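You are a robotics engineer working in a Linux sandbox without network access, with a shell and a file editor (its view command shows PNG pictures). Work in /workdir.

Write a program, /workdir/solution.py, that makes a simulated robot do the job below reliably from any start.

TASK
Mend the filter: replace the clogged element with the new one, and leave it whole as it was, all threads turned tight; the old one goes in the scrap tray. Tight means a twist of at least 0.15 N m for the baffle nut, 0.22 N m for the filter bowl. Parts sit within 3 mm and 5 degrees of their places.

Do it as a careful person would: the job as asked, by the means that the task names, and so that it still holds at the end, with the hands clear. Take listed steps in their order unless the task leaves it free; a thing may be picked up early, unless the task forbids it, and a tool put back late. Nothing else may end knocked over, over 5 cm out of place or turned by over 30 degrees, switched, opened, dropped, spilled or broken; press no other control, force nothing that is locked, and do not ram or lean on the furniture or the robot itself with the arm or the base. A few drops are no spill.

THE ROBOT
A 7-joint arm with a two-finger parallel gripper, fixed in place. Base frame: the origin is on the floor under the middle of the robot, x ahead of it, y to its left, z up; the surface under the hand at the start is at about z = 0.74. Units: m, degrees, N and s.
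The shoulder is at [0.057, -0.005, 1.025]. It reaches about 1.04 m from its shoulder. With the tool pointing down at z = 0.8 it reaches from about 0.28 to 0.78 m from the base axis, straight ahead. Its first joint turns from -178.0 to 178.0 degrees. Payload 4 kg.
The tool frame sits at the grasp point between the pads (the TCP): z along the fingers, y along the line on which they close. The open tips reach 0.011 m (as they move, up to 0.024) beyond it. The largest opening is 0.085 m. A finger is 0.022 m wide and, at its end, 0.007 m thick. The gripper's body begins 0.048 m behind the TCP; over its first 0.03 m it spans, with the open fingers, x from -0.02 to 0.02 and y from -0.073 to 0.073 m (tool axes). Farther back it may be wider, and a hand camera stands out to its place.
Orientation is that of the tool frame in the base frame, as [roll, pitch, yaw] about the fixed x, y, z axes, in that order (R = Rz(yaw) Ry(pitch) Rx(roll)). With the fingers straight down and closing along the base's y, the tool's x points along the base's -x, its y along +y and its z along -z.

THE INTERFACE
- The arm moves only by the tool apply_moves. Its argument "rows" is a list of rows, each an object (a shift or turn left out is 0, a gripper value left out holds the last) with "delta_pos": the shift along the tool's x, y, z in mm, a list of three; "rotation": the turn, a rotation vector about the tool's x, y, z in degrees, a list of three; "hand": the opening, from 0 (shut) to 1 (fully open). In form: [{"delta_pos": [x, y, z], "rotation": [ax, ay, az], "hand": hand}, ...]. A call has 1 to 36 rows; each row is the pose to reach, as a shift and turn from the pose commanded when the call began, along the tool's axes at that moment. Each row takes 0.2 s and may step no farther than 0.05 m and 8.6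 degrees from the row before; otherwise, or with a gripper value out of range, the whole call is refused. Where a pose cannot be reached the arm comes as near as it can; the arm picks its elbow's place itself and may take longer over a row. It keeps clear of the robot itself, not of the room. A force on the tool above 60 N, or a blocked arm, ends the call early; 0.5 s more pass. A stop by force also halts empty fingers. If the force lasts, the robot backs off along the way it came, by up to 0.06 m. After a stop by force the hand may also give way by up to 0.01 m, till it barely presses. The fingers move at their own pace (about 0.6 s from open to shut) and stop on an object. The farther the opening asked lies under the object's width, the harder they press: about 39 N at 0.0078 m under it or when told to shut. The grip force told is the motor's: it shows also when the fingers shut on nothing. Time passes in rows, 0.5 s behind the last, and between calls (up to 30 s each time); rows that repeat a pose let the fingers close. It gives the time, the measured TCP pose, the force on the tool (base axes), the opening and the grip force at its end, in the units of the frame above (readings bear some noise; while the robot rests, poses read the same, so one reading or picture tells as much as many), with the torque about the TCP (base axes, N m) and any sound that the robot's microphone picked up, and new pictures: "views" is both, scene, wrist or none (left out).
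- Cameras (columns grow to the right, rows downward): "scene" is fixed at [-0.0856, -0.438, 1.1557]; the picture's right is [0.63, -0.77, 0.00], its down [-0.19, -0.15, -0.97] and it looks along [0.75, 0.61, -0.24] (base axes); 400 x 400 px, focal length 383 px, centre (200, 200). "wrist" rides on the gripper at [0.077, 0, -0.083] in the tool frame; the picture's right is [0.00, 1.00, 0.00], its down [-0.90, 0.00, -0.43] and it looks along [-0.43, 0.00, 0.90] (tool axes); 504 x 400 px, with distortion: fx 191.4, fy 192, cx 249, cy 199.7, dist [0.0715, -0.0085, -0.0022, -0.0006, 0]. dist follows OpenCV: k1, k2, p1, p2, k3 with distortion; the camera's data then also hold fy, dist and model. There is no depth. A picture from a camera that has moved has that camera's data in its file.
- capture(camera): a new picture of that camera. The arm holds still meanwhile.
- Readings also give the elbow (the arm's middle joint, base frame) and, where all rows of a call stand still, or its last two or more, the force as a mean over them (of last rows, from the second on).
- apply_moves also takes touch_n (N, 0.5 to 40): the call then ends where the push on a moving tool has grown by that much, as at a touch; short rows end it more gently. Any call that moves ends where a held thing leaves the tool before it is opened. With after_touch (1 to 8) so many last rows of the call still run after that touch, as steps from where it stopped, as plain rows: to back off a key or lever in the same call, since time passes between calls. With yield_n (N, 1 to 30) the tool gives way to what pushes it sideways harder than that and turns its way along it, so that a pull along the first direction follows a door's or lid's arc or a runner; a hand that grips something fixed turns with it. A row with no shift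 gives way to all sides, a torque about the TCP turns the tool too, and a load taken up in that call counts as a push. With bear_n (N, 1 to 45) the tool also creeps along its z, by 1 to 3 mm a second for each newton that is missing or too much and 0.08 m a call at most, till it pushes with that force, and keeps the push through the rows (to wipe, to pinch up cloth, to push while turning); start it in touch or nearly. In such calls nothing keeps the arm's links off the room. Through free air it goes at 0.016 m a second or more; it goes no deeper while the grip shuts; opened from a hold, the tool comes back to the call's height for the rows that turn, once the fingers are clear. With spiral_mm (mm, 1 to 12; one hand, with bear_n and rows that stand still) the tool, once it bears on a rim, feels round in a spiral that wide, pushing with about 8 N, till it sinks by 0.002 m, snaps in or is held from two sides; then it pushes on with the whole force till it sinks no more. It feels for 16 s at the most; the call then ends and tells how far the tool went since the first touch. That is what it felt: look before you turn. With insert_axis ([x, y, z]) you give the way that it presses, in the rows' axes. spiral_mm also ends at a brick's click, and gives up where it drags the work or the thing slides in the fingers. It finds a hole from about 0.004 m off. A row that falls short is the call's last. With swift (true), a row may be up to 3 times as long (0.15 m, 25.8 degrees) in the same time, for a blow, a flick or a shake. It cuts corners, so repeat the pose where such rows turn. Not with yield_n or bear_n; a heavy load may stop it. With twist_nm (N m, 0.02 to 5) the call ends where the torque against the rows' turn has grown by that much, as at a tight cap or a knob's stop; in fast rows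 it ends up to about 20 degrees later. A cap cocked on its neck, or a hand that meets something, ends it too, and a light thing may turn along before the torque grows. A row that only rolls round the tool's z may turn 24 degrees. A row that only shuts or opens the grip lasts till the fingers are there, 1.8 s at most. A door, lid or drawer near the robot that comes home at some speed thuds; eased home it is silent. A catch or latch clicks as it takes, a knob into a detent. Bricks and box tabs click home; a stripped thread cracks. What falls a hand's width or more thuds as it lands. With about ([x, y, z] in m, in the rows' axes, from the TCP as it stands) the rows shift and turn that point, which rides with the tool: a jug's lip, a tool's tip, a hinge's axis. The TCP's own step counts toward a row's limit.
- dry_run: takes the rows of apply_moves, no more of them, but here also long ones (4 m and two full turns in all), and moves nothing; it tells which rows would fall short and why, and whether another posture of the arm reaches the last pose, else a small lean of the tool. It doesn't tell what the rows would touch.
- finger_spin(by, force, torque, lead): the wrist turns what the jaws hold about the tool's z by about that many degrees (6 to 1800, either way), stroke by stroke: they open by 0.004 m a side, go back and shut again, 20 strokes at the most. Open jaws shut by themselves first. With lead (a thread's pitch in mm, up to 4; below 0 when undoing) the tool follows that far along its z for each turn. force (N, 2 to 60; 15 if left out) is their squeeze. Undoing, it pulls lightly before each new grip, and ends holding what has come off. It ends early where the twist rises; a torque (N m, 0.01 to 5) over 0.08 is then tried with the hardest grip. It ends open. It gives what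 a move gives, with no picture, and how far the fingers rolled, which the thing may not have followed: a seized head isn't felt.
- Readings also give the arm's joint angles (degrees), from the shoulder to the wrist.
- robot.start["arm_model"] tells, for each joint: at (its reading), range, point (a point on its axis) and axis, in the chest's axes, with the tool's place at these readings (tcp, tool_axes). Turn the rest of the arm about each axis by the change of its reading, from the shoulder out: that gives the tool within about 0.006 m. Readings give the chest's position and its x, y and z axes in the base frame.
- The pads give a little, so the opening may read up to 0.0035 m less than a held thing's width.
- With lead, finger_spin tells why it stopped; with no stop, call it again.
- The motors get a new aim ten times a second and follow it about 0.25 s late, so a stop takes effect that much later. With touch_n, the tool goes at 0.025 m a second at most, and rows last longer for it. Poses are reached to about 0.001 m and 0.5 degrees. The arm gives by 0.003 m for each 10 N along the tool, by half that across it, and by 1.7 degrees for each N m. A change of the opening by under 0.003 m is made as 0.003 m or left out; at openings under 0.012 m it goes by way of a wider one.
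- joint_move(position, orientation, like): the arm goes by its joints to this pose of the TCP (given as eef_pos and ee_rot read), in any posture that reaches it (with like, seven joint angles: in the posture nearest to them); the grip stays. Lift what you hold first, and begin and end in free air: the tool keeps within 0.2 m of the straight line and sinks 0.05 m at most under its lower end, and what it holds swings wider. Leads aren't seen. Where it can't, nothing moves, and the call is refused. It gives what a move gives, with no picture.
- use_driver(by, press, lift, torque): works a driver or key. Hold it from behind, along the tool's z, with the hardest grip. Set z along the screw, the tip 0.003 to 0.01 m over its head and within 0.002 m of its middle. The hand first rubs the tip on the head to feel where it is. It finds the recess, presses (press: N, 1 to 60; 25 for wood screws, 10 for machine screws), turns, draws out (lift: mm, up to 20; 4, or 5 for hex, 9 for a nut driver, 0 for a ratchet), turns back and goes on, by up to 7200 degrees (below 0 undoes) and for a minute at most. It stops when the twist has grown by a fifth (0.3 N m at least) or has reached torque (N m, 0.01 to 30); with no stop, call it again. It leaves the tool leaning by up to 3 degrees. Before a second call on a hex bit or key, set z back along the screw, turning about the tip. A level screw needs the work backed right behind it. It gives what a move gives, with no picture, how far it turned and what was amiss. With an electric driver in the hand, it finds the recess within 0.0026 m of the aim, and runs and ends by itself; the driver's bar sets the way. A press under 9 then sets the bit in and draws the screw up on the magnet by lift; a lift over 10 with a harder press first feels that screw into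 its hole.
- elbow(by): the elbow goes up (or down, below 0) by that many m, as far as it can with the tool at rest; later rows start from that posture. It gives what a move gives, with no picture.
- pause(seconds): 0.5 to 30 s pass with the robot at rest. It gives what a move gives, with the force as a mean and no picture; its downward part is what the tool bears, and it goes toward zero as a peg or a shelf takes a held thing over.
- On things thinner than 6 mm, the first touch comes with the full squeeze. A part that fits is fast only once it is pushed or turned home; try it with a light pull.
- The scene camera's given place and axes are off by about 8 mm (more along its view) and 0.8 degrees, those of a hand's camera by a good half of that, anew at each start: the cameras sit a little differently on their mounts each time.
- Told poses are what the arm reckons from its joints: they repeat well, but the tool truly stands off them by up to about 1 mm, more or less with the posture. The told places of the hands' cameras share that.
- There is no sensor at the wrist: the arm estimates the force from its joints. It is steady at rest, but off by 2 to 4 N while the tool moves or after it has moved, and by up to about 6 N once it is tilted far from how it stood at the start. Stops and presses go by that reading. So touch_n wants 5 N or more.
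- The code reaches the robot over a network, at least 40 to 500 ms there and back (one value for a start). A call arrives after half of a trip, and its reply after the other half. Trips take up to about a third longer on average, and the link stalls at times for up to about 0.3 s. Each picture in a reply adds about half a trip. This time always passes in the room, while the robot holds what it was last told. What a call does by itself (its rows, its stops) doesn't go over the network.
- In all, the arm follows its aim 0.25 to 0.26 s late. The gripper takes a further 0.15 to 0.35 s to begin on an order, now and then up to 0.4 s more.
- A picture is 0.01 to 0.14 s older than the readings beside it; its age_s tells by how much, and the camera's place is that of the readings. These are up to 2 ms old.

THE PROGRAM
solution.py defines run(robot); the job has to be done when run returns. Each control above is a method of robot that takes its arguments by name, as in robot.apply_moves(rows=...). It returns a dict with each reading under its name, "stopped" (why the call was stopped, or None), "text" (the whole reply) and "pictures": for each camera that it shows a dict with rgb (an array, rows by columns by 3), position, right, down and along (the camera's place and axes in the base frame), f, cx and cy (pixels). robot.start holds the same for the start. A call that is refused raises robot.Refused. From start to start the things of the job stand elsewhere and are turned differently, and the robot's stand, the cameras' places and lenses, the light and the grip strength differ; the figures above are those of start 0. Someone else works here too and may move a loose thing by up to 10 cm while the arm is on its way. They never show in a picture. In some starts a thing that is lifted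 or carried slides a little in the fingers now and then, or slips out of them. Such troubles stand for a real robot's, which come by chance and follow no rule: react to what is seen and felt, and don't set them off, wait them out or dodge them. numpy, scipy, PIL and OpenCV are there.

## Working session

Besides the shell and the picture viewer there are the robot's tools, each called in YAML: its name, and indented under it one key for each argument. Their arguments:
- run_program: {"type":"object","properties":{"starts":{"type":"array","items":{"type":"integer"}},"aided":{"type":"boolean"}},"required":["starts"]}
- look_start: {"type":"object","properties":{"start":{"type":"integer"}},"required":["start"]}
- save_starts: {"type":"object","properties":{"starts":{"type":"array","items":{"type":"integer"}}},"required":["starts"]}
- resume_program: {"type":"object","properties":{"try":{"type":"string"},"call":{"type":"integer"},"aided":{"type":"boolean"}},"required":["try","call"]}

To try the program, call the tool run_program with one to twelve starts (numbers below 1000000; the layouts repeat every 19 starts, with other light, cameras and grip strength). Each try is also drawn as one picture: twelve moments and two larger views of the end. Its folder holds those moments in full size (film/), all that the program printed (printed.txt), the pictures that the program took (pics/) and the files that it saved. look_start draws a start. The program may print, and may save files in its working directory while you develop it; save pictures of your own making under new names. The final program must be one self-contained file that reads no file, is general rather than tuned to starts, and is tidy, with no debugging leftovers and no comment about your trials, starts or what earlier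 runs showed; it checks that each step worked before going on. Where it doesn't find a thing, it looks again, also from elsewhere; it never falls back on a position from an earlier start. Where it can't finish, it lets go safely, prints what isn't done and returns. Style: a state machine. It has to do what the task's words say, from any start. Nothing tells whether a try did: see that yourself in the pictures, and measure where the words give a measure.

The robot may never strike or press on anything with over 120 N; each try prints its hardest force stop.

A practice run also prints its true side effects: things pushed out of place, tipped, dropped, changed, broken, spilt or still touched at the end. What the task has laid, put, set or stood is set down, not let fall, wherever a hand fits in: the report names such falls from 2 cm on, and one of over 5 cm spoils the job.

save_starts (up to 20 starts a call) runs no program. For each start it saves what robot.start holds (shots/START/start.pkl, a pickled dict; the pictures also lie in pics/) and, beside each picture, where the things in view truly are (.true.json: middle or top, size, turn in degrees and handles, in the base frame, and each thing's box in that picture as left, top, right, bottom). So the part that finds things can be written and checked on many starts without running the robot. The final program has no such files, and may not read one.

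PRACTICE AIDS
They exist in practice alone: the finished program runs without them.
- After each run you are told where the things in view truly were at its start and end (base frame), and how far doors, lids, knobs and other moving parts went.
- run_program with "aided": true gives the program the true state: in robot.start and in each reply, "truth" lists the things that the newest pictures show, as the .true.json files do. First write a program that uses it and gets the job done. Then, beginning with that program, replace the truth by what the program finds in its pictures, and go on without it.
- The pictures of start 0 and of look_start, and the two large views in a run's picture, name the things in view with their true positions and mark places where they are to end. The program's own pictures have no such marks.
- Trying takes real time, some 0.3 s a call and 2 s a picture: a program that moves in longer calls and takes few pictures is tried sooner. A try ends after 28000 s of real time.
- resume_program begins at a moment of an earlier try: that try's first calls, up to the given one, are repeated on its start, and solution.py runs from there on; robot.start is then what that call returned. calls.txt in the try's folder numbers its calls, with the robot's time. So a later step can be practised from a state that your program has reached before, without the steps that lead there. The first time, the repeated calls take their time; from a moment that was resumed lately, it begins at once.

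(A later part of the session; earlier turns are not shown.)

```bash
cd /workdir; cat > dev/inhand.py <<'E'
import pickle,sys,numpy as np
from scipy.spatial.transform import Rotation as Rot
for d in sys.argv[1:]:
    S=pickle.load(open(f'runs/{d}/shots.pkl','rb')); print(d,len(S))
    for i,s in enumerate(S):
        w=s['tag'].split()
        if len(w)<2 or w[0] in('high','hover','over','around') or w[-1]=='on': continue
        key={'old':'clogged element','bowl':'filter bowl','nut':'baffle nut'}.get(w[-1],' '.join(w[1:]))
        t=s['truth'].get(key)
        if t: print(' ',i,s['tag'],s['opening'],(1000*Rot.from_euler('xyz',s['rot'],degrees=True).inv().apply(np.array(t['centre'])-s['pos'])).round(0),t['tilt'],t['centre'])
E
python3 dev/inhand.py 016_start8; sed -n '48,54p;111,116p' runs/016_start8/printed.txt | cut -c1-150
```

```text
016_start8 83
  12 free bowl 0.0536 [ 1.  0. 17.] 1 [0.668, -0.097, 0.857]
  13 lifted filter bowl 0.0536 [ 1.  0. 17.] 1 [0.668, -0.097, 0.944]
  14 carried filter bowl 0.0 [ -7.   1. 166.] 0 [0.65, -0.29, 0.793]
  15 held filter bowl 0.0 [-7.  4. 78.] 2 [0.652, -0.291, 0.794]
  16 parked filter bowl 0.0793 [-7.  7. 77.] 0 [0.65, -0.29, 0.793]
  19 free nut 0.0273 [ 0.  0. 18.] 1 [0.668, -0.098, 0.863]
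  20 lifted baffle nut 0.0273 [-1. -0. 18.] 1 [0.669, -0.098, 0.902]
  21 carried baffle nut 0.0 [ -2.  -8. 171.] 0 [0.558, -0.177, 0.75]
  22 held baffle nut 0.0 [-4. -9. 49.] 0 [0.558, -0.177, 0.75]
  23 parked baffle nut 0.0533 [ -5. -11.  33.] 0 [0.56, -0.177, 0.75]
  26 gripped old 0.0296 [-1. -0. 26.] 0 [0.667, -0.098, 0.817]
  27 lifted clogged element 0.0296 [-1.  0. 26.] 0 [0.667, -0.098, 0.895]
  28 carried clogged element 0.0296 [-1. -0. 25.] 1 [0.708, 0.286, 0.894]
  29 held clogged element 0.0296 [-1.  0. 25.] 0 [0.711, 0.308, 0.799]
  30 parked clogged element 0.0536 [-1. -0. 26.] 0 [0.712, 0.308, 0.769]
  36 gripped element 0.0299 [ 0. -0. 25.] 0 [0.617, 0.138, 0.765]
  37 held element 0.0299 [ 1. -0. 25.] 0 [0.617, 0.138, 0.795]
  38 lifted element 0.0299 [-0.  0. 25.] 0 [0.617, 0.138, 0.895]
  39 above element 0.0299 [ 0. -0. 24.] 0 [0.668, -0.098, 0.895]
  40 entering element 0.0299 [ 0. -0. 26.] 0 [0.668, -0.098, 0.839]
  41 seated element 0.0549 [ 0.  0. 25.] 0 [0.668, -0.099, 0.817]
  47 gripped baffle nut 0.0281 [ 1. -0. 20.] 0 [0.561, -0.178, 0.75]
  48 held baffle nut 0.0281 [ 1.  0. 20.] 0 [0.56, -0.178, 0.781]
  49 lifted baffle nut 0.0281 [ 1.  1. 21.] 0 [0.56, -0.179, 0.9]
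  50 above nut 0.0 [-12. -71. 143.] 0 [0.609, -0.14, 0.75]
  55 gripped baffle nut 0.0273 [ 0.  0. 22.] 1 [0.609, -0.14, 0.75]
  56 held baffle nut 0.0273 [ 0.  0. 22.] 1 [0.608, -0.14, 0.778]
  57 lifted baffle nut 0.0273 [ 1.  1. 20.] 1 [0.608, -0.141, 0.9]
  58 above nut 0.0273 [-0.  0. 19.] 1 [0.668, -0.098, 0.874]
  59 touch nut 0.0273 [ 0.  0. 19.] 0 [0.668, -0.098, 0.858]
  60 turned baffle nut 0.0273 [ 0. -0. 20.] 0 [0.668, -0.098, 0.857]
  61 turned baffle nut 0.0281 [ 0. -0. 20.] 0 [0.668, -0.098, 0.852]
  62 tight baffle nut 0.0528 [-0. -0. 78.] 0 [0.668, -0.098, 0.852]
  67 gripped filter bowl 0.0541 [ 0. -0. 16.] 0 [0.65, -0.29, 0.794]
  68 held filter bowl 0.0541 [-0.  0. 16.] 0 [0.65, -0.29, 0.824]
  69 lifted filter bowl 0.0541 [-0. -0. 17.] 0 [0.65, -0.29, 0.943]
  70 above bowl 0.0385 [-117.  282.  186.] 105 [0.643, -0.484, 0.774]
  71 entering bowl 0.0 [-351. -199.  118.] 92 [0.642, -0.5, 0.768]
  76 gripped filter bowl 0.0 [ 85.  22. 151.] 92 [0.642, -0.5, 0.768]
  77 held filter bowl 0.0 [ 85.  21. 160.] 92 [0.642, -0.5, 0.768]
  78 lifted filter bowl 0.0 [ 81.  13. 164.] 92 [0.642, -0.5, 0.768]
  79 touch bowl 0.0 [-360.  -92.  103.] 92 [0.642, -0.5, 0.768]
  80 turned filter bowl 0.0 [ 210. -307.  100.] 92 [0.642, -0.5, 0.768]
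  81 turned filter bowl 0.0359 [-394.  -85.   96.] 92 [0.642, -0.5, 0.768]
  82 tight filter bowl 0.0788 [ 33. 401. 163.] 92 [0.642, -0.5, 0.768]
undo bowl 124.4 [668.3, -97.5, 867.2, -134.5, 0.1, -0.2] F [-0.2, 1.1, 0.9] Tz -0.11 op 0.0681 0.1 j3 61.9 -96.9 
undo bowl 126.5 [668.3, -97.7, 867.4, -134.3, 0.1, -0.1] F [0.1, 1.4, 0.5] Tz -0.08 op 0.0541 28.2 j3 61.7 -96.8 
undo bowl 131.9 [668.3, -98.5, 874.2, 115.8, 0.2, -0.0] F [-0.8, 0.6, -1.4] Tz -0.16 op 0.0536 27.0 j3 -52.2 101.1 
SNAP free bowl {'element': ([0.617, 0.138, 0.765], 0), 'filter bowl': ([0.668, -0.097, 0.857], 1), 'scrap tray': ([0.712, 0.308, 0.757], 0)}
park bowl 134.9 [668.4, -98.0, 960.6, 115.7, 0.2, -0.0] F [-0.3, 1.5, 0.0] Tz -0.17 op 0.0536 27.1 j3 -52.9 105.0 
SNAP lifted filter bowl {'element': ([0.617, 0.138, 0.765], 0), 'baffle nut': ([0.668, -0.098, 0.852], 0), 'filter bowl': ([0.668, -0.097, 0.944], 1),
park bowl 143.1 [647.5, -297.9, 958.5, -116.5, 0.3, -0.0] F [-0.3, 0.7, 0.1] Tz 0.12 op 0.0 22.7 j3 -10.1 -92.3 ['heard: thud', 'stopped in row 31: th
undo nut 293.7 [668.2, -97.7, 875.6, -134.2, -0.1, 0.3] F [-1.8, 0.5, -0.1] Tz -0.25 op 0.0273 28.0 j3 57.9 -98.9 
undo nut 298.9 [668.0, -98.2, 881.2, 115.9, 0.0, 0.4] F [0.3, 0.4, -0.4] Tz -0.09 op 0.0273 27.4 j3 -56.1 100.1 
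SNAP free nut {'element': ([0.617, 0.138, 0.765], 0), 'baffle nut': ([0.668, -0.098, 0.863], 1), 'filter bowl': ([0.65, -0.29, 0.793], 0), 'clogged el
park nut 301.2 [668.8, -97.4, 920.0, 115.9, 0.1, 0.3] F [-1.6, 1.4, -0.6] Tz -0.09 op 0.0273 27.8 j3 -56.5 101.7 
SNAP lifted baffle nut {'element': ([0.617, 0.138, 0.765], 0), 'baffle nut': ([0.669, -0.098, 0.902], 1), 'filter bowl': ([0.65, -0.29, 0.793], 0), 'c
park nut 308.7 [549.7, -176.5, 920.6, -106.2, 0.0, 0.1] F [-1.6, 1.0, -0.1] Tz -0.14 op 0.0 22.6 j3 -9.7 -91.2 ['heard: thud', 'stopped in row 29: the
```

```bash
cd /workdir; cat > dev/data.py <<'E'
import pickle,cv2,numpy as np
def load(d):
    S=pickle.load(open(f'/workdir/runs/{d}/shots.pkl','rb'))
    for s in S: s['cam']['rgb']=cv2.imdecode(s['cam']['rgb'],1)
    return S
def sheet(ims,cols,name='/workdir/dev/s.png',sc=1,labels=None):
    ims=[cv2.resize(np.ascontiguousarray(i[:,:,::-1] if i.ndim==3 else np.dstack([i]*3)).astype(np.uint8),None,fx=sc,fy=sc,interpolation=cv2.INTER_CUBIC if sc>1 else cv2.INTER_AREA) for i in ims]
    if labels:
        for i,l in zip(ims,labels): cv2.putText(i,str(l),(3,14),0,0.5,(0,255,255),1)
    while len(ims)%cols: ims.append(ims[0]*0)
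    cv2.imwrite(name,np.vstack([np.hstack(ims[i:i+cols]) for i in range(0,len(ims),cols)]))
E
cd dev; python3 -c "
from data import *
S=load('016_start8')
I=[1,2,3,5,8,9,48,58,37,68,72,75]
sheet([S[i]['cam']['rgb'] for i in I],4,labels=[(i,S[i]['tag']) for i in I],sc=0.9)"
```

```text
(no output)
```

View /workdir/dev/s.png

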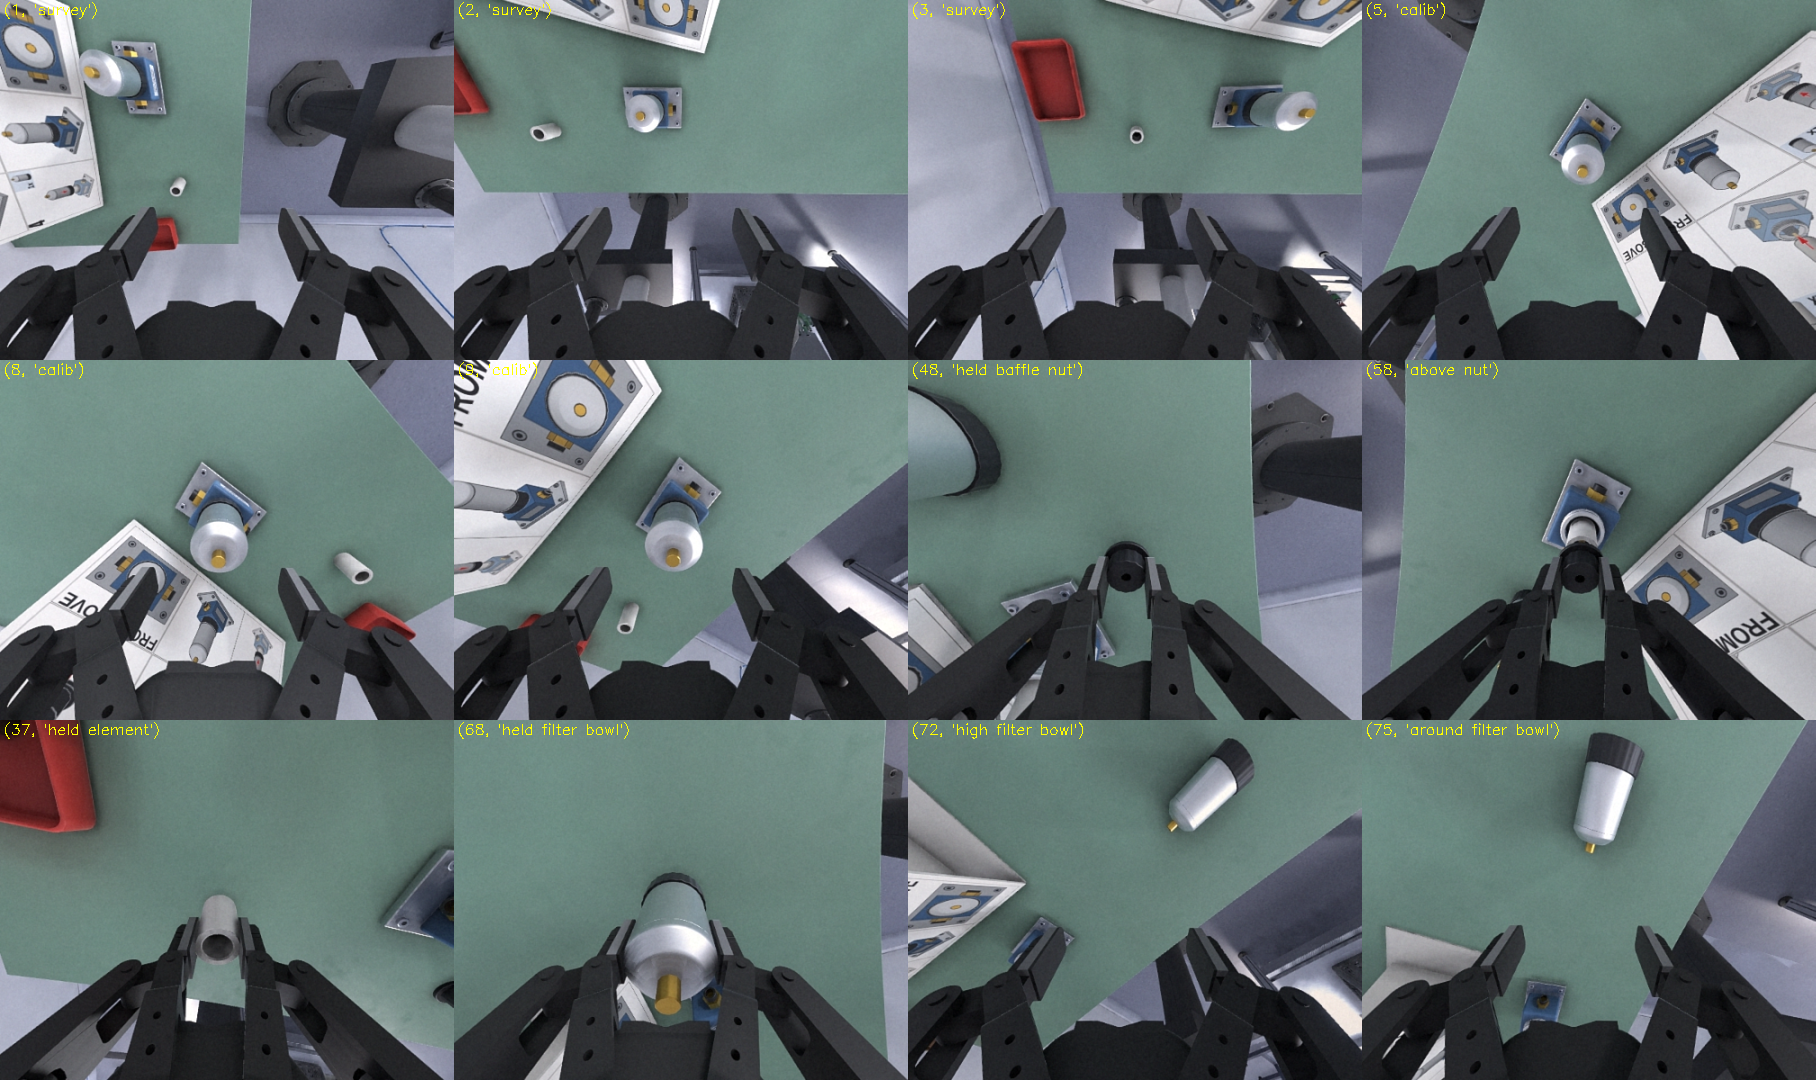

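```bash
cd /workdir/dev; cat > view.py <<'E'
from arm import *
class View:
    def __init__(s,cam,pos,rot,mount=np.zeros(6)):
        s.cam=cam; s.rgb=cam['rgb']; s.tool=Rot.from_euler('xyz',rot,degrees=True); s.tcp=np.array(pos); s.remount(mount)
    def remount(s,m):
        c=s.cam
        s.eye=c['position']+s.tool.apply(m[:3])
        s.axes=Rot.from_rotvec(s.tool.apply(m[3:6])).apply([c['right'],c['down'],c['along']])
        s.f=np.array([c['f'],c.get('fy',c['f'])])*(1+(m[6] if len(m)>6 else 0)); s.c=np.array([c['cx'],c['cy']])
        return s
    def bend(s,p):
        k1,k2,p1,p2,k3=s.cam['dist']; x,y=p[...,0],p[...,1]; r=np.minimum(x*x+y*y,4.0)
        k=1+r*(k1+r*(k2+r*k3))
        return np.stack([x*k+2*p1*x*y+p2*(r+2*x*x),y*k+p1*(r+2*y*y)+2*p2*x*y],-1)
    def project(s,P):
        q=(np.asarray(P)-s.eye)@s.axes.T
        return s.bend(q[...,:2]/np.maximum(q[...,2:],1e-3))*s.f+s.c
    def rays(s,px):
        t=(np.asarray(px,float)-s.c)/s.f; p=t.copy()
        for _ in range(12): p+=0.85*(t-s.bend(p))
        d=np.concatenate([p,np.ones_like(p[...,:1])],-1)@s.axes
        return d/np.linalg.norm(d,axis=-1,keepdims=True)
    def on_plane(s,px,z):
        d=s.rays(px); return s.eye+d*((z-s.eye[2])/d[...,2:])
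E
cat > t1.py <<'E'
from data import *; from view import *
import itertools
for run in ['016_start4','016_start8']:
    S=load(run); V=[View(s['cam'],s['pos'],s['rot']) for s in S[1:12]]
    F=np.array(S[5]['truth']['filter bowl']['centre'])
    sift=cv2.SIFT_create(contrastThreshold=0.02,enable_precise_upscale=True); K=[]
    for v in V:
        k,d=sift.detectAndCompute(cv2.cvtColor(v.rgb,cv2.COLOR_RGB2GRAY),None); K.append((np.array([x.pt for x in k]),d))
    M=[]
    def res1(a,b,pa,pb):
        ra,rb=a.rays(pa),b.rays(pb); n=np.cross(ra,rb); nn=np.linalg.norm(n,axis=1); d=b.eye-a.eye
        ta=(np.cross(d,rb)*n).sum(1)/nn**2; tb=(np.cross(d,ra)*n).sum(1)/nn**2
        return (n@d)/nn/np.hypot(ta,tb)*191, ta,tb
    for i,j in itertools.combinations(range(len(V)),2):
        m=[x for x,y in cv2.BFMatcher().knnMatch(K[i][1],K[j][1],k=2) if x.distance<0.7*y.distance]
        pa=K[i][0][[x.queryIdx for x in m]]; pb=K[j][0][[x.trainIdx for x in m]]
        r,ta,tb=res1(V[i],V[j],pa,pb); ok=(abs(r)<8)&(ta>0.1)&(tb>0.1)&(ta<1)&(np.linalg.norm(pa-pb,axis=1)>5)
        M.append((i,j,pa[ok],pb[ok]))
    def res(m):
        for v in V: v.remount(m)
        return np.r_[np.concatenate([res1(V[i],V[j],a,b)[0] for i,j,a,b in M]),m[:3]/0.01,m[3:6]/0.02]
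    for n in (6,7):
        o=least_squares(res,np.zeros(n),loss='cauchy',f_scale=0.3,x_scale=0.01); print(run,len(o.fun),np.median(abs(o.fun)).round(3),(o.x[:3]*1000).round(2),np.degrees(o.x[3:6]).round(2),o.x[6:])
    # drain
    px=[]
    for v in V[4:]:
        v.remount(np.zeros(6)); f=v.rgb.astype(float); y=(f[...,0]+f[...,1])/2-f[...,2]; y=y/(f.max(2)+10)
        p=v.project([F[0],F[1],0.892]); m=(y>0.2).astype(np.uint8); n,l,st,c=cv2.connectedComponentsWithStats(m)
        k=1+np.argmin(np.linalg.norm(c[1:]-p,axis=1)+1e3*(st[1:,4]<30)); px.append(c[k])
    def res2(x): return np.r_[np.concatenate([v.remount(x[:6]).project([x[6],x[7],0.892])-p for v,p in zip(V[4:],px)])/0.3,x[:3]/0.004,x[3:6]/0.008]
    o=least_squares(res2,np.r_[np.zeros(6),F[:2]],x_scale=0.01); print('  drain',(o.fun[:-6]*0.3).round(1),(o.x[:3]*1000).round(2),np.degrees(o.x[3:6]).round(2),o.x[6:].round(4),F)
E
python3 t1.py
```

```text
016_start4 237 0.34 [ 4.81  0.75 -0.29] [-0.   -0.   -0.44] []
016_start4 237 0.348 [ 3.89  0.86 -0.11] [-0.    0.01 -0.4 ] [-0.0066863]
  drain [-0.1  0.1  0.1  0.1  0.1 -0.2 -0.1  0.   0.   0.1 -0.2 -0.1  0.2 -0. ] [4.33 0.58 5.44] [-0.28  0.09 -0.01] [ 0.7187 -0.0978] [ 0.718 -0.098  0.846]
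016_start8 875 0.149 [ -1.08   4.34 -38.3 ] [ 0.14 -0.18 -0.29] []
016_start8 875 0.15 [ -1.5    4.4  -41.39] [ 0.14 -0.16 -0.26] [-0.00302297]
  drain [ 0.  -0.1  0.  -0.1 -0.1  0.2 -0.2  0.   0.4 -0.  -0.3 -0.   0.1  0.1] [-1.34  4.26 -2.47] [ 0.02  0.03 -0.07] [ 0.667  -0.0975] [ 0.668 -0.098  0.846]
```

```bash
cd /workdir/dev; cat > t2.py <<'E'
from data import *; from view import *
S=load('016_start8'); m8=np.r_[np.array([-1.34,4.26,-2.47])/1000,np.radians([0.02,0.03,-0.29])]
def V(i): return View(S[i]['cam'],S[i]['pos'],S[i]['rot'],m8)
def ring(c,a,r):
    a=np.array(a,float); u=np.cross(a,[0.3,0.5,0.1]); u/=np.linalg.norm(u); w=np.cross(a,u); t=np.linspace(0,2*np.pi,60)[:,None]
    return c+r*(np.cos(t)*u+np.sin(t)*w)
def show(i,foot,a,prof,half):
    v=V(i); a=np.array(a); c=v.project(foot+a*prof[-1][0]/2).round().astype(int); k=400/(2*half)
    M=np.array([[k,0,-(c[0]-half)*k],[0,k,-(c[1]-half)*k]]); im=cv2.warpAffine(v.rgb,M,(400,400),flags=cv2.INTER_CUBIC)
    im=(255*(im/255.)**0.7).astype(np.uint8)
    for h,r in prof:
        for p in (v.project(ring(foot+a*h,a,r))@M[:,:2].T+M[:,2]): cv2.circle(im,tuple(p.round().astype(int)),0,(255,0,0),-1)
    return im
bowl=[(0,.029),(.018,.029),(.018,.027),(.083,.027),(.093,.018),(.093,.006),(.107,.006)]
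nut=[(0,.018),(.004,.018),(.004,.014),(.02,.014)]
el=[(0,.0145),(.05,.0145),(.05,.0095)]
def ft(i,n,h): return np.array(S[i]['truth'][n]['centre'])-[0,0,h/2]+[-0.0007,0.0003,0]
t=S[75]['truth']['filter bowl']; print(t)
v=V(75); a=v.on_plane([253,142],0.767)-v.on_plane([281,25],0.769); a/=np.linalg.norm(a); print(a)
up=[0,0,1.]
ims=[show(75,np.array(t['centre'])-a*0.0535,a,bowl,80),show(66,ft(66,'filter bowl',.107),up,bowl,100),show(64,ft(64,'filter bowl',.107),up,bowl,60),show(63,ft(63,'filter bowl',.107),up,bowl,50),
 show(46,ft(46,'baffle nut',.02),up,nut,40),show(45,ft(45,'baffle nut',.02),up,nut,30),show(35,ft(35,'element',.05),up,el,50),show(34,ft(34,'element',.05),up,el,35)]
sheet(ims,4)
E
python3 t2.py
```

```text
{'name': 'filter bowl', 'centre': [0.642, -0.5, 0.768], 'size': [0.058, 0.058, 0.107], 'yaw': -1.0, 'tilt': 92, 'foot_top_z': [0.725, 0.811]}
[ 0.01698465  0.99967241 -0.01914683]
```

View /workdir/dev/s.png

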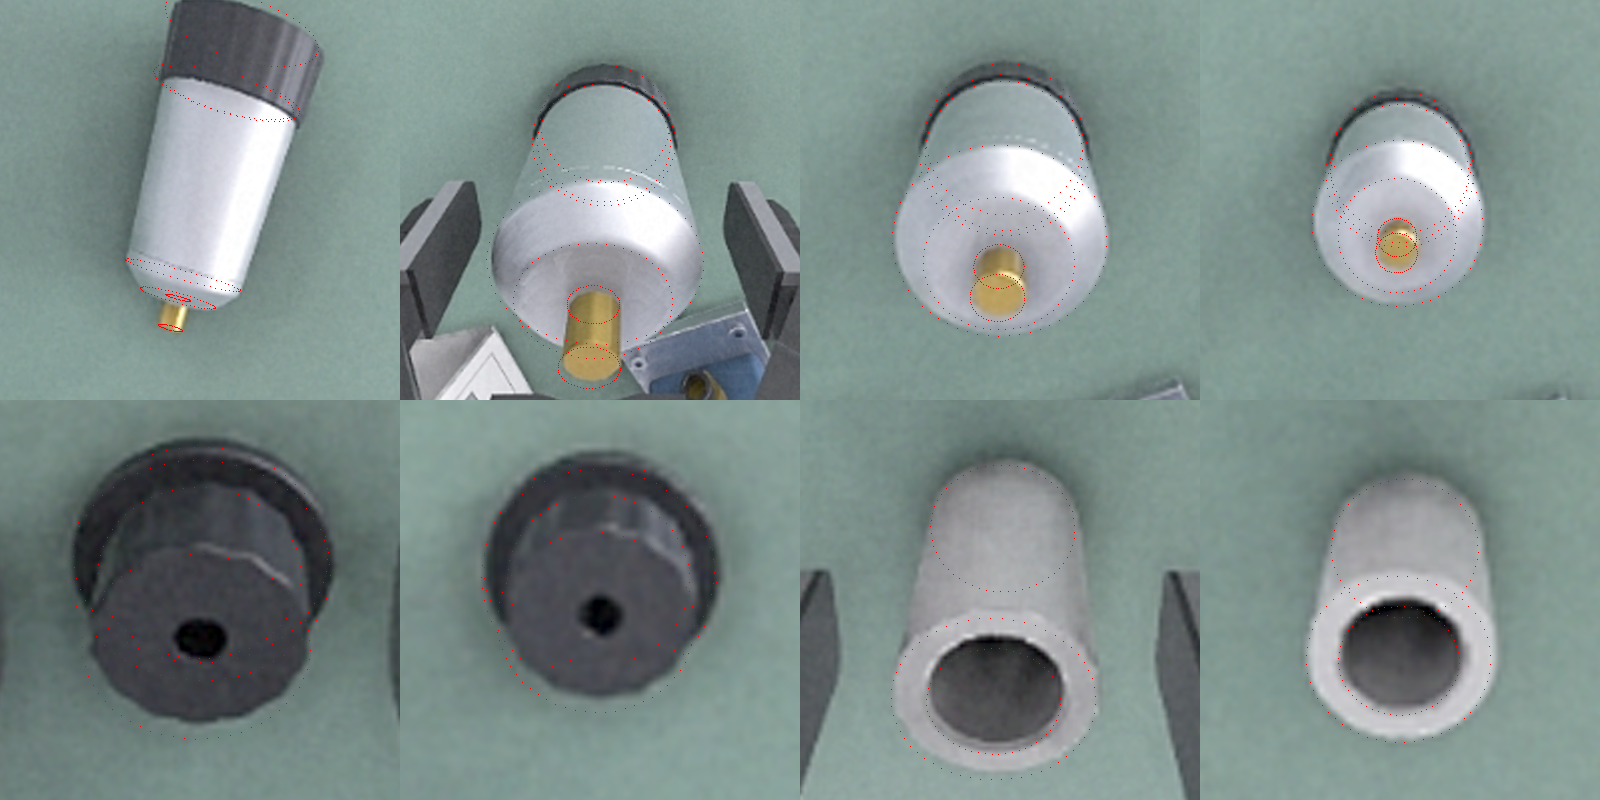

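```bash
cd /workdir && ls -la . dev runs shots | head -100 && cat dev/arm.py
```

```text
.:
total 40
drwxr-xr-x  7 agent agent 4096 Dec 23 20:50 .
drwxr-xr-x 22 root  root  4096 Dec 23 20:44 ..
drwxr-xr-x  2 agent agent 4096 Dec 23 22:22 dev
drwxr-xr-x  2 agent agent 4096 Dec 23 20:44 pics
drwxr-xr-x 20 agent agent 4096 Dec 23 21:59 runs
drwxr-xr-x 21 agent agent 4096 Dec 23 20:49 shots
-rw-r--r--  1 agent agent 9673 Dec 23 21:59 solution.py
drwxr-xr-x  3 agent agent 4096 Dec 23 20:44 start0

dev:
total 10456
drwxr-xr-x 2 agent agent    4096 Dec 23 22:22 .
drwxr-xr-x 7 agent agent    4096 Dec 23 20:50 ..
-rw-r--r-- 1 agent agent    4222 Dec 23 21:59 arm.py
-rw-r--r-- 1 agent agent    2092 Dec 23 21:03 base.py
-rw-r--r-- 1 agent agent    5451 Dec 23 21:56 collect.py
-rw-r--r-- 1 agent agent     679 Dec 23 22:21 data.py
-rw-r--r-- 1 agent agent     628 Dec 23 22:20 inhand.py
-rw-r--r-- 1 agent agent 4403876 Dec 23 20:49 m_scene.png
-rw-r--r-- 1 agent agent 5010260 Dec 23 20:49 m_wrist.png
-rw-r--r-- 1 agent agent     900 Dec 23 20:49 mont.py
-rw-r--r-- 1 agent agent 1224764 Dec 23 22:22 s.png
-rw-r--r-- 1 agent agent     683 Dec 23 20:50 sheet.py
-rw-r--r-- 1 agent agent    2141 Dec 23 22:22 t1.py
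-rw-r--r-- 1 agent agent    1628 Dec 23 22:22 t2.py
-rw-r--r-- 1 agent agent    1195 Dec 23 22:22 view.py

runs:
total 80
drwxr-xr-x 20 agent agent 4096 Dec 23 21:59 .
drwxr-xr-x  7 agent agent 4096 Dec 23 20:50 ..
drwxr-xr-x  4 agent agent 4096 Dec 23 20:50 002_start0
drwxr-xr-x  4 agent agent 4096 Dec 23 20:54 003_start0
drwxr-xr-x  4 agent agent 4096 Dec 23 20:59 004_start0
drwxr-xr-x  4 agent agent 4096 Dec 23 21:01 005_start0
drwxr-xr-x  4 agent agent 4096 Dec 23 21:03 006_start0
drwxr-xr-x  4 agent agent 4096 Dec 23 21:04 007_start0
drwxr-xr-x  4 agent agent 4096 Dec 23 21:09 008_start0
drwxr-xr-x  4 agent agent 4096 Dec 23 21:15 009_start0
drwxr-xr-x  4 agent agent 4096 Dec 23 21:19 010_start0
drwxr-xr-x  4 agent agent 4096 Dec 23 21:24 011_start0
drwxr-xr-x  4 agent agent 4096 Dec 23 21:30 012_start0
drwxr-xr-x  4 agent agent 4096 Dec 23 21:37 013_start0
drwxr-xr-x  4 agent agent 4096 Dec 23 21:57 014_start4
drwxr-xr-x  4 agent agent 4096 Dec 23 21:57 014_start8
drwxr-xr-x  4 agent agent 4096 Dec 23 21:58 015_start4
drwxr-xr-x  4 agent agent 4096 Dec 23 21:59 015_start8
drwxr-xr-x  4 agent agent 4096 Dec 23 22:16 016_start4
drwxr-xr-x  4 agent agent 4096 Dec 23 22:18 016_start8

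shots:
total 84
drwxr-xr-x 21 agent agent 4096 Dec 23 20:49 .
drwxr-xr-x  7 agent agent 4096 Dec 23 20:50 ..
drwxr-xr-x  3 agent agent 4096 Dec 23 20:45 0
drwxr-xr-x  3 agent agent 4096 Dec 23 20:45 1
drwxr-xr-x  3 agent agent 4096 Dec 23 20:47 10
drwxr-xr-x  3 agent agent 4096 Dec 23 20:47 11
drwxr-xr-x  3 agent agent 4096 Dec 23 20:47 12
drwxr-xr-x  3 agent agent 4096 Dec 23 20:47 13
drwxr-xr-x  3 agent agent 4096 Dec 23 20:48 14
drwxr-xr-x  3 agent agent 4096 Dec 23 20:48 15
drwxr-xr-x  3 agent agent 4096 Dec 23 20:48 16
drwxr-xr-x  3 agent agent 4096 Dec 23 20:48 17
drwxr-xr-x  3 agent agent 4096 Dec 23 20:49 18
drwxr-xr-x  3 agent agent 4096 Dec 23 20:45 2
drwxr-xr-x  3 agent agent 4096 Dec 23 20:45 3
drwxr-xr-x  3 agent agent 4096 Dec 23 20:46 4
drwxr-xr-x  3 agent agent 4096 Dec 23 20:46 5
drwxr-xr-x  3 agent agent 4096 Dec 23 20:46 6
drwxr-xr-x  3 agent agent 4096 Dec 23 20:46 7
drwxr-xr-x  3 agent agent 4096 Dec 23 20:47 8
drwxr-xr-x  3 agent agent 4096 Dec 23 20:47 9
import numpy as np
import cv2
from scipy.optimize import least_squares
from scipy.spatial.transform import Rotation as Rot

FULL_OPENING = 0.085
FLIP = Rot.from_euler("x", 180, degrees=True)


def pose(x, y, z, heading, lean=(0.0, 0.0)):
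    """A hand pose: place, the heading of its camera side, and its lean from straight down."""
    return np.array([x, y, z, heading, lean[0], lean[1]], float)


def rotation(p):
    return (Rot.from_rotvec([p[4], p[5], 0.0], degrees=True)
            * Rot.from_euler("z", p[3], degrees=True) * FLIP)


def wrap(angle):
    return (angle + 180.0) % 360.0 - 180.0


def bearing(xy):
    """The heading at which the wrist joint stands in the middle of its range over this place."""
    return np.degrees(np.arctan2(xy[1], xy[0] - 0.06))


def lean_for(direction):
    """The lean that points the fingers along this direction."""
    axis = np.cross([0.0, 0.0, -1.0], direction)
    size = np.linalg.norm(axis)
    return axis[:2] / max(size, 1e-9) * np.degrees(np.arctan2(size, -direction[2]))


class Arm:
    """Moves given as poses in the base frame."""

    def __init__(self, robot):
        self.robot = robot
        self.reply = robot.start
        self.aim = pose(0, 0, 0, 0)
        self.aim = self.here

    @property
    def here(self):
        turn = Rot.from_euler("xyz", self.reply["ee_rot"], degrees=True)
        lean = lean_for(turn.apply([0.0, 0.0, 1.0]))
        side = (Rot.from_rotvec([*lean, 0.0], degrees=True).inv() * turn).apply([1.0, 0.0, 0.0])
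        heading = np.degrees(np.arctan2(side[1], side[0]))
        middle = bearing(self.reply["eef_pos"]) + self.reply["joint angles"][6]
        return pose(*self.reply["eef_pos"], middle + wrap(heading - middle), lean)

    @property
    def opening(self):
        return self.reply["opening"]

    @property
    def force(self):
        return np.array(self.reply["ft_force"])

    def call(self, control, **arguments):
        self.reply = getattr(self.robot, control)(**arguments)
        return self.reply

    def follow(self, path, opening=None, **options):
        """Runs a list of poses; tells whether the arm came through without a stop."""
        for first in range(0, len(path), 36):
            back = rotation(self.aim).inv()
            rows = [{"delta_pos": (1000 * back.apply(p[:3] - self.aim[:3])).tolist(),
                     "rotation": (back * rotation(p)).as_rotvec(degrees=True).tolist()}
                    for p in path[first:first + 36]]
            if opening is not None:
                rows[0]["hand"] = float(np.clip(opening / FULL_OPENING, 0.0, 1.0))
            self.call("apply_moves", rows=rows, **options)
            if self.reply["stopped"] or "out of reach" in self.reply["text"]:
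                self.aim = self.here
                return False
            self.aim = path[first:first + 36][-1].copy()
        return True

    def line(self, start, end, step=0.035, turn=20.0):
        change = end - start
        only_rolls = (np.abs([*start[4:], *end[4:]]).max() < 1e-6
                      and np.linalg.norm(change[:3]) < 2e-5 * abs(change[3]))
        if not only_rolls:
            turn = min(turn, 8.0)
        count = int(np.ceil(max(np.linalg.norm(change[:3]) / step,
                                (abs(change[3]) + np.linalg.norm(change[4:])) / turn, 1.0)))
        return [start + change * i / count for i in range(1, count + 1)]

    def move(self, *targets, step=0.035, turn=20.0, opening=None, **options):
        path = [self.aim]
        for target in targets:
            path += self.line(path[-1], target, step, turn)
        return self.follow(path[1:] + path[-1:], opening, **options)

    def shifted(self, dz=0.0, turn=0.0):
        return self.aim + [0, 0, dz, turn, 0, 0]

    def settle(self, target):
        """Trims the hand onto a pose in free air."""
        for _ in range(3):
            error = np.abs(self.here - target)
            if error[:3].max() < 0.0005 and error[3] < 2 and error[4:].max() < 0.25:
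                break
            self.aim = self.here
            self.move(target)
        self.aim = target.copy()

    def fingers(self, opening):
        self.follow([self.aim], opening)
        return self.opening
```

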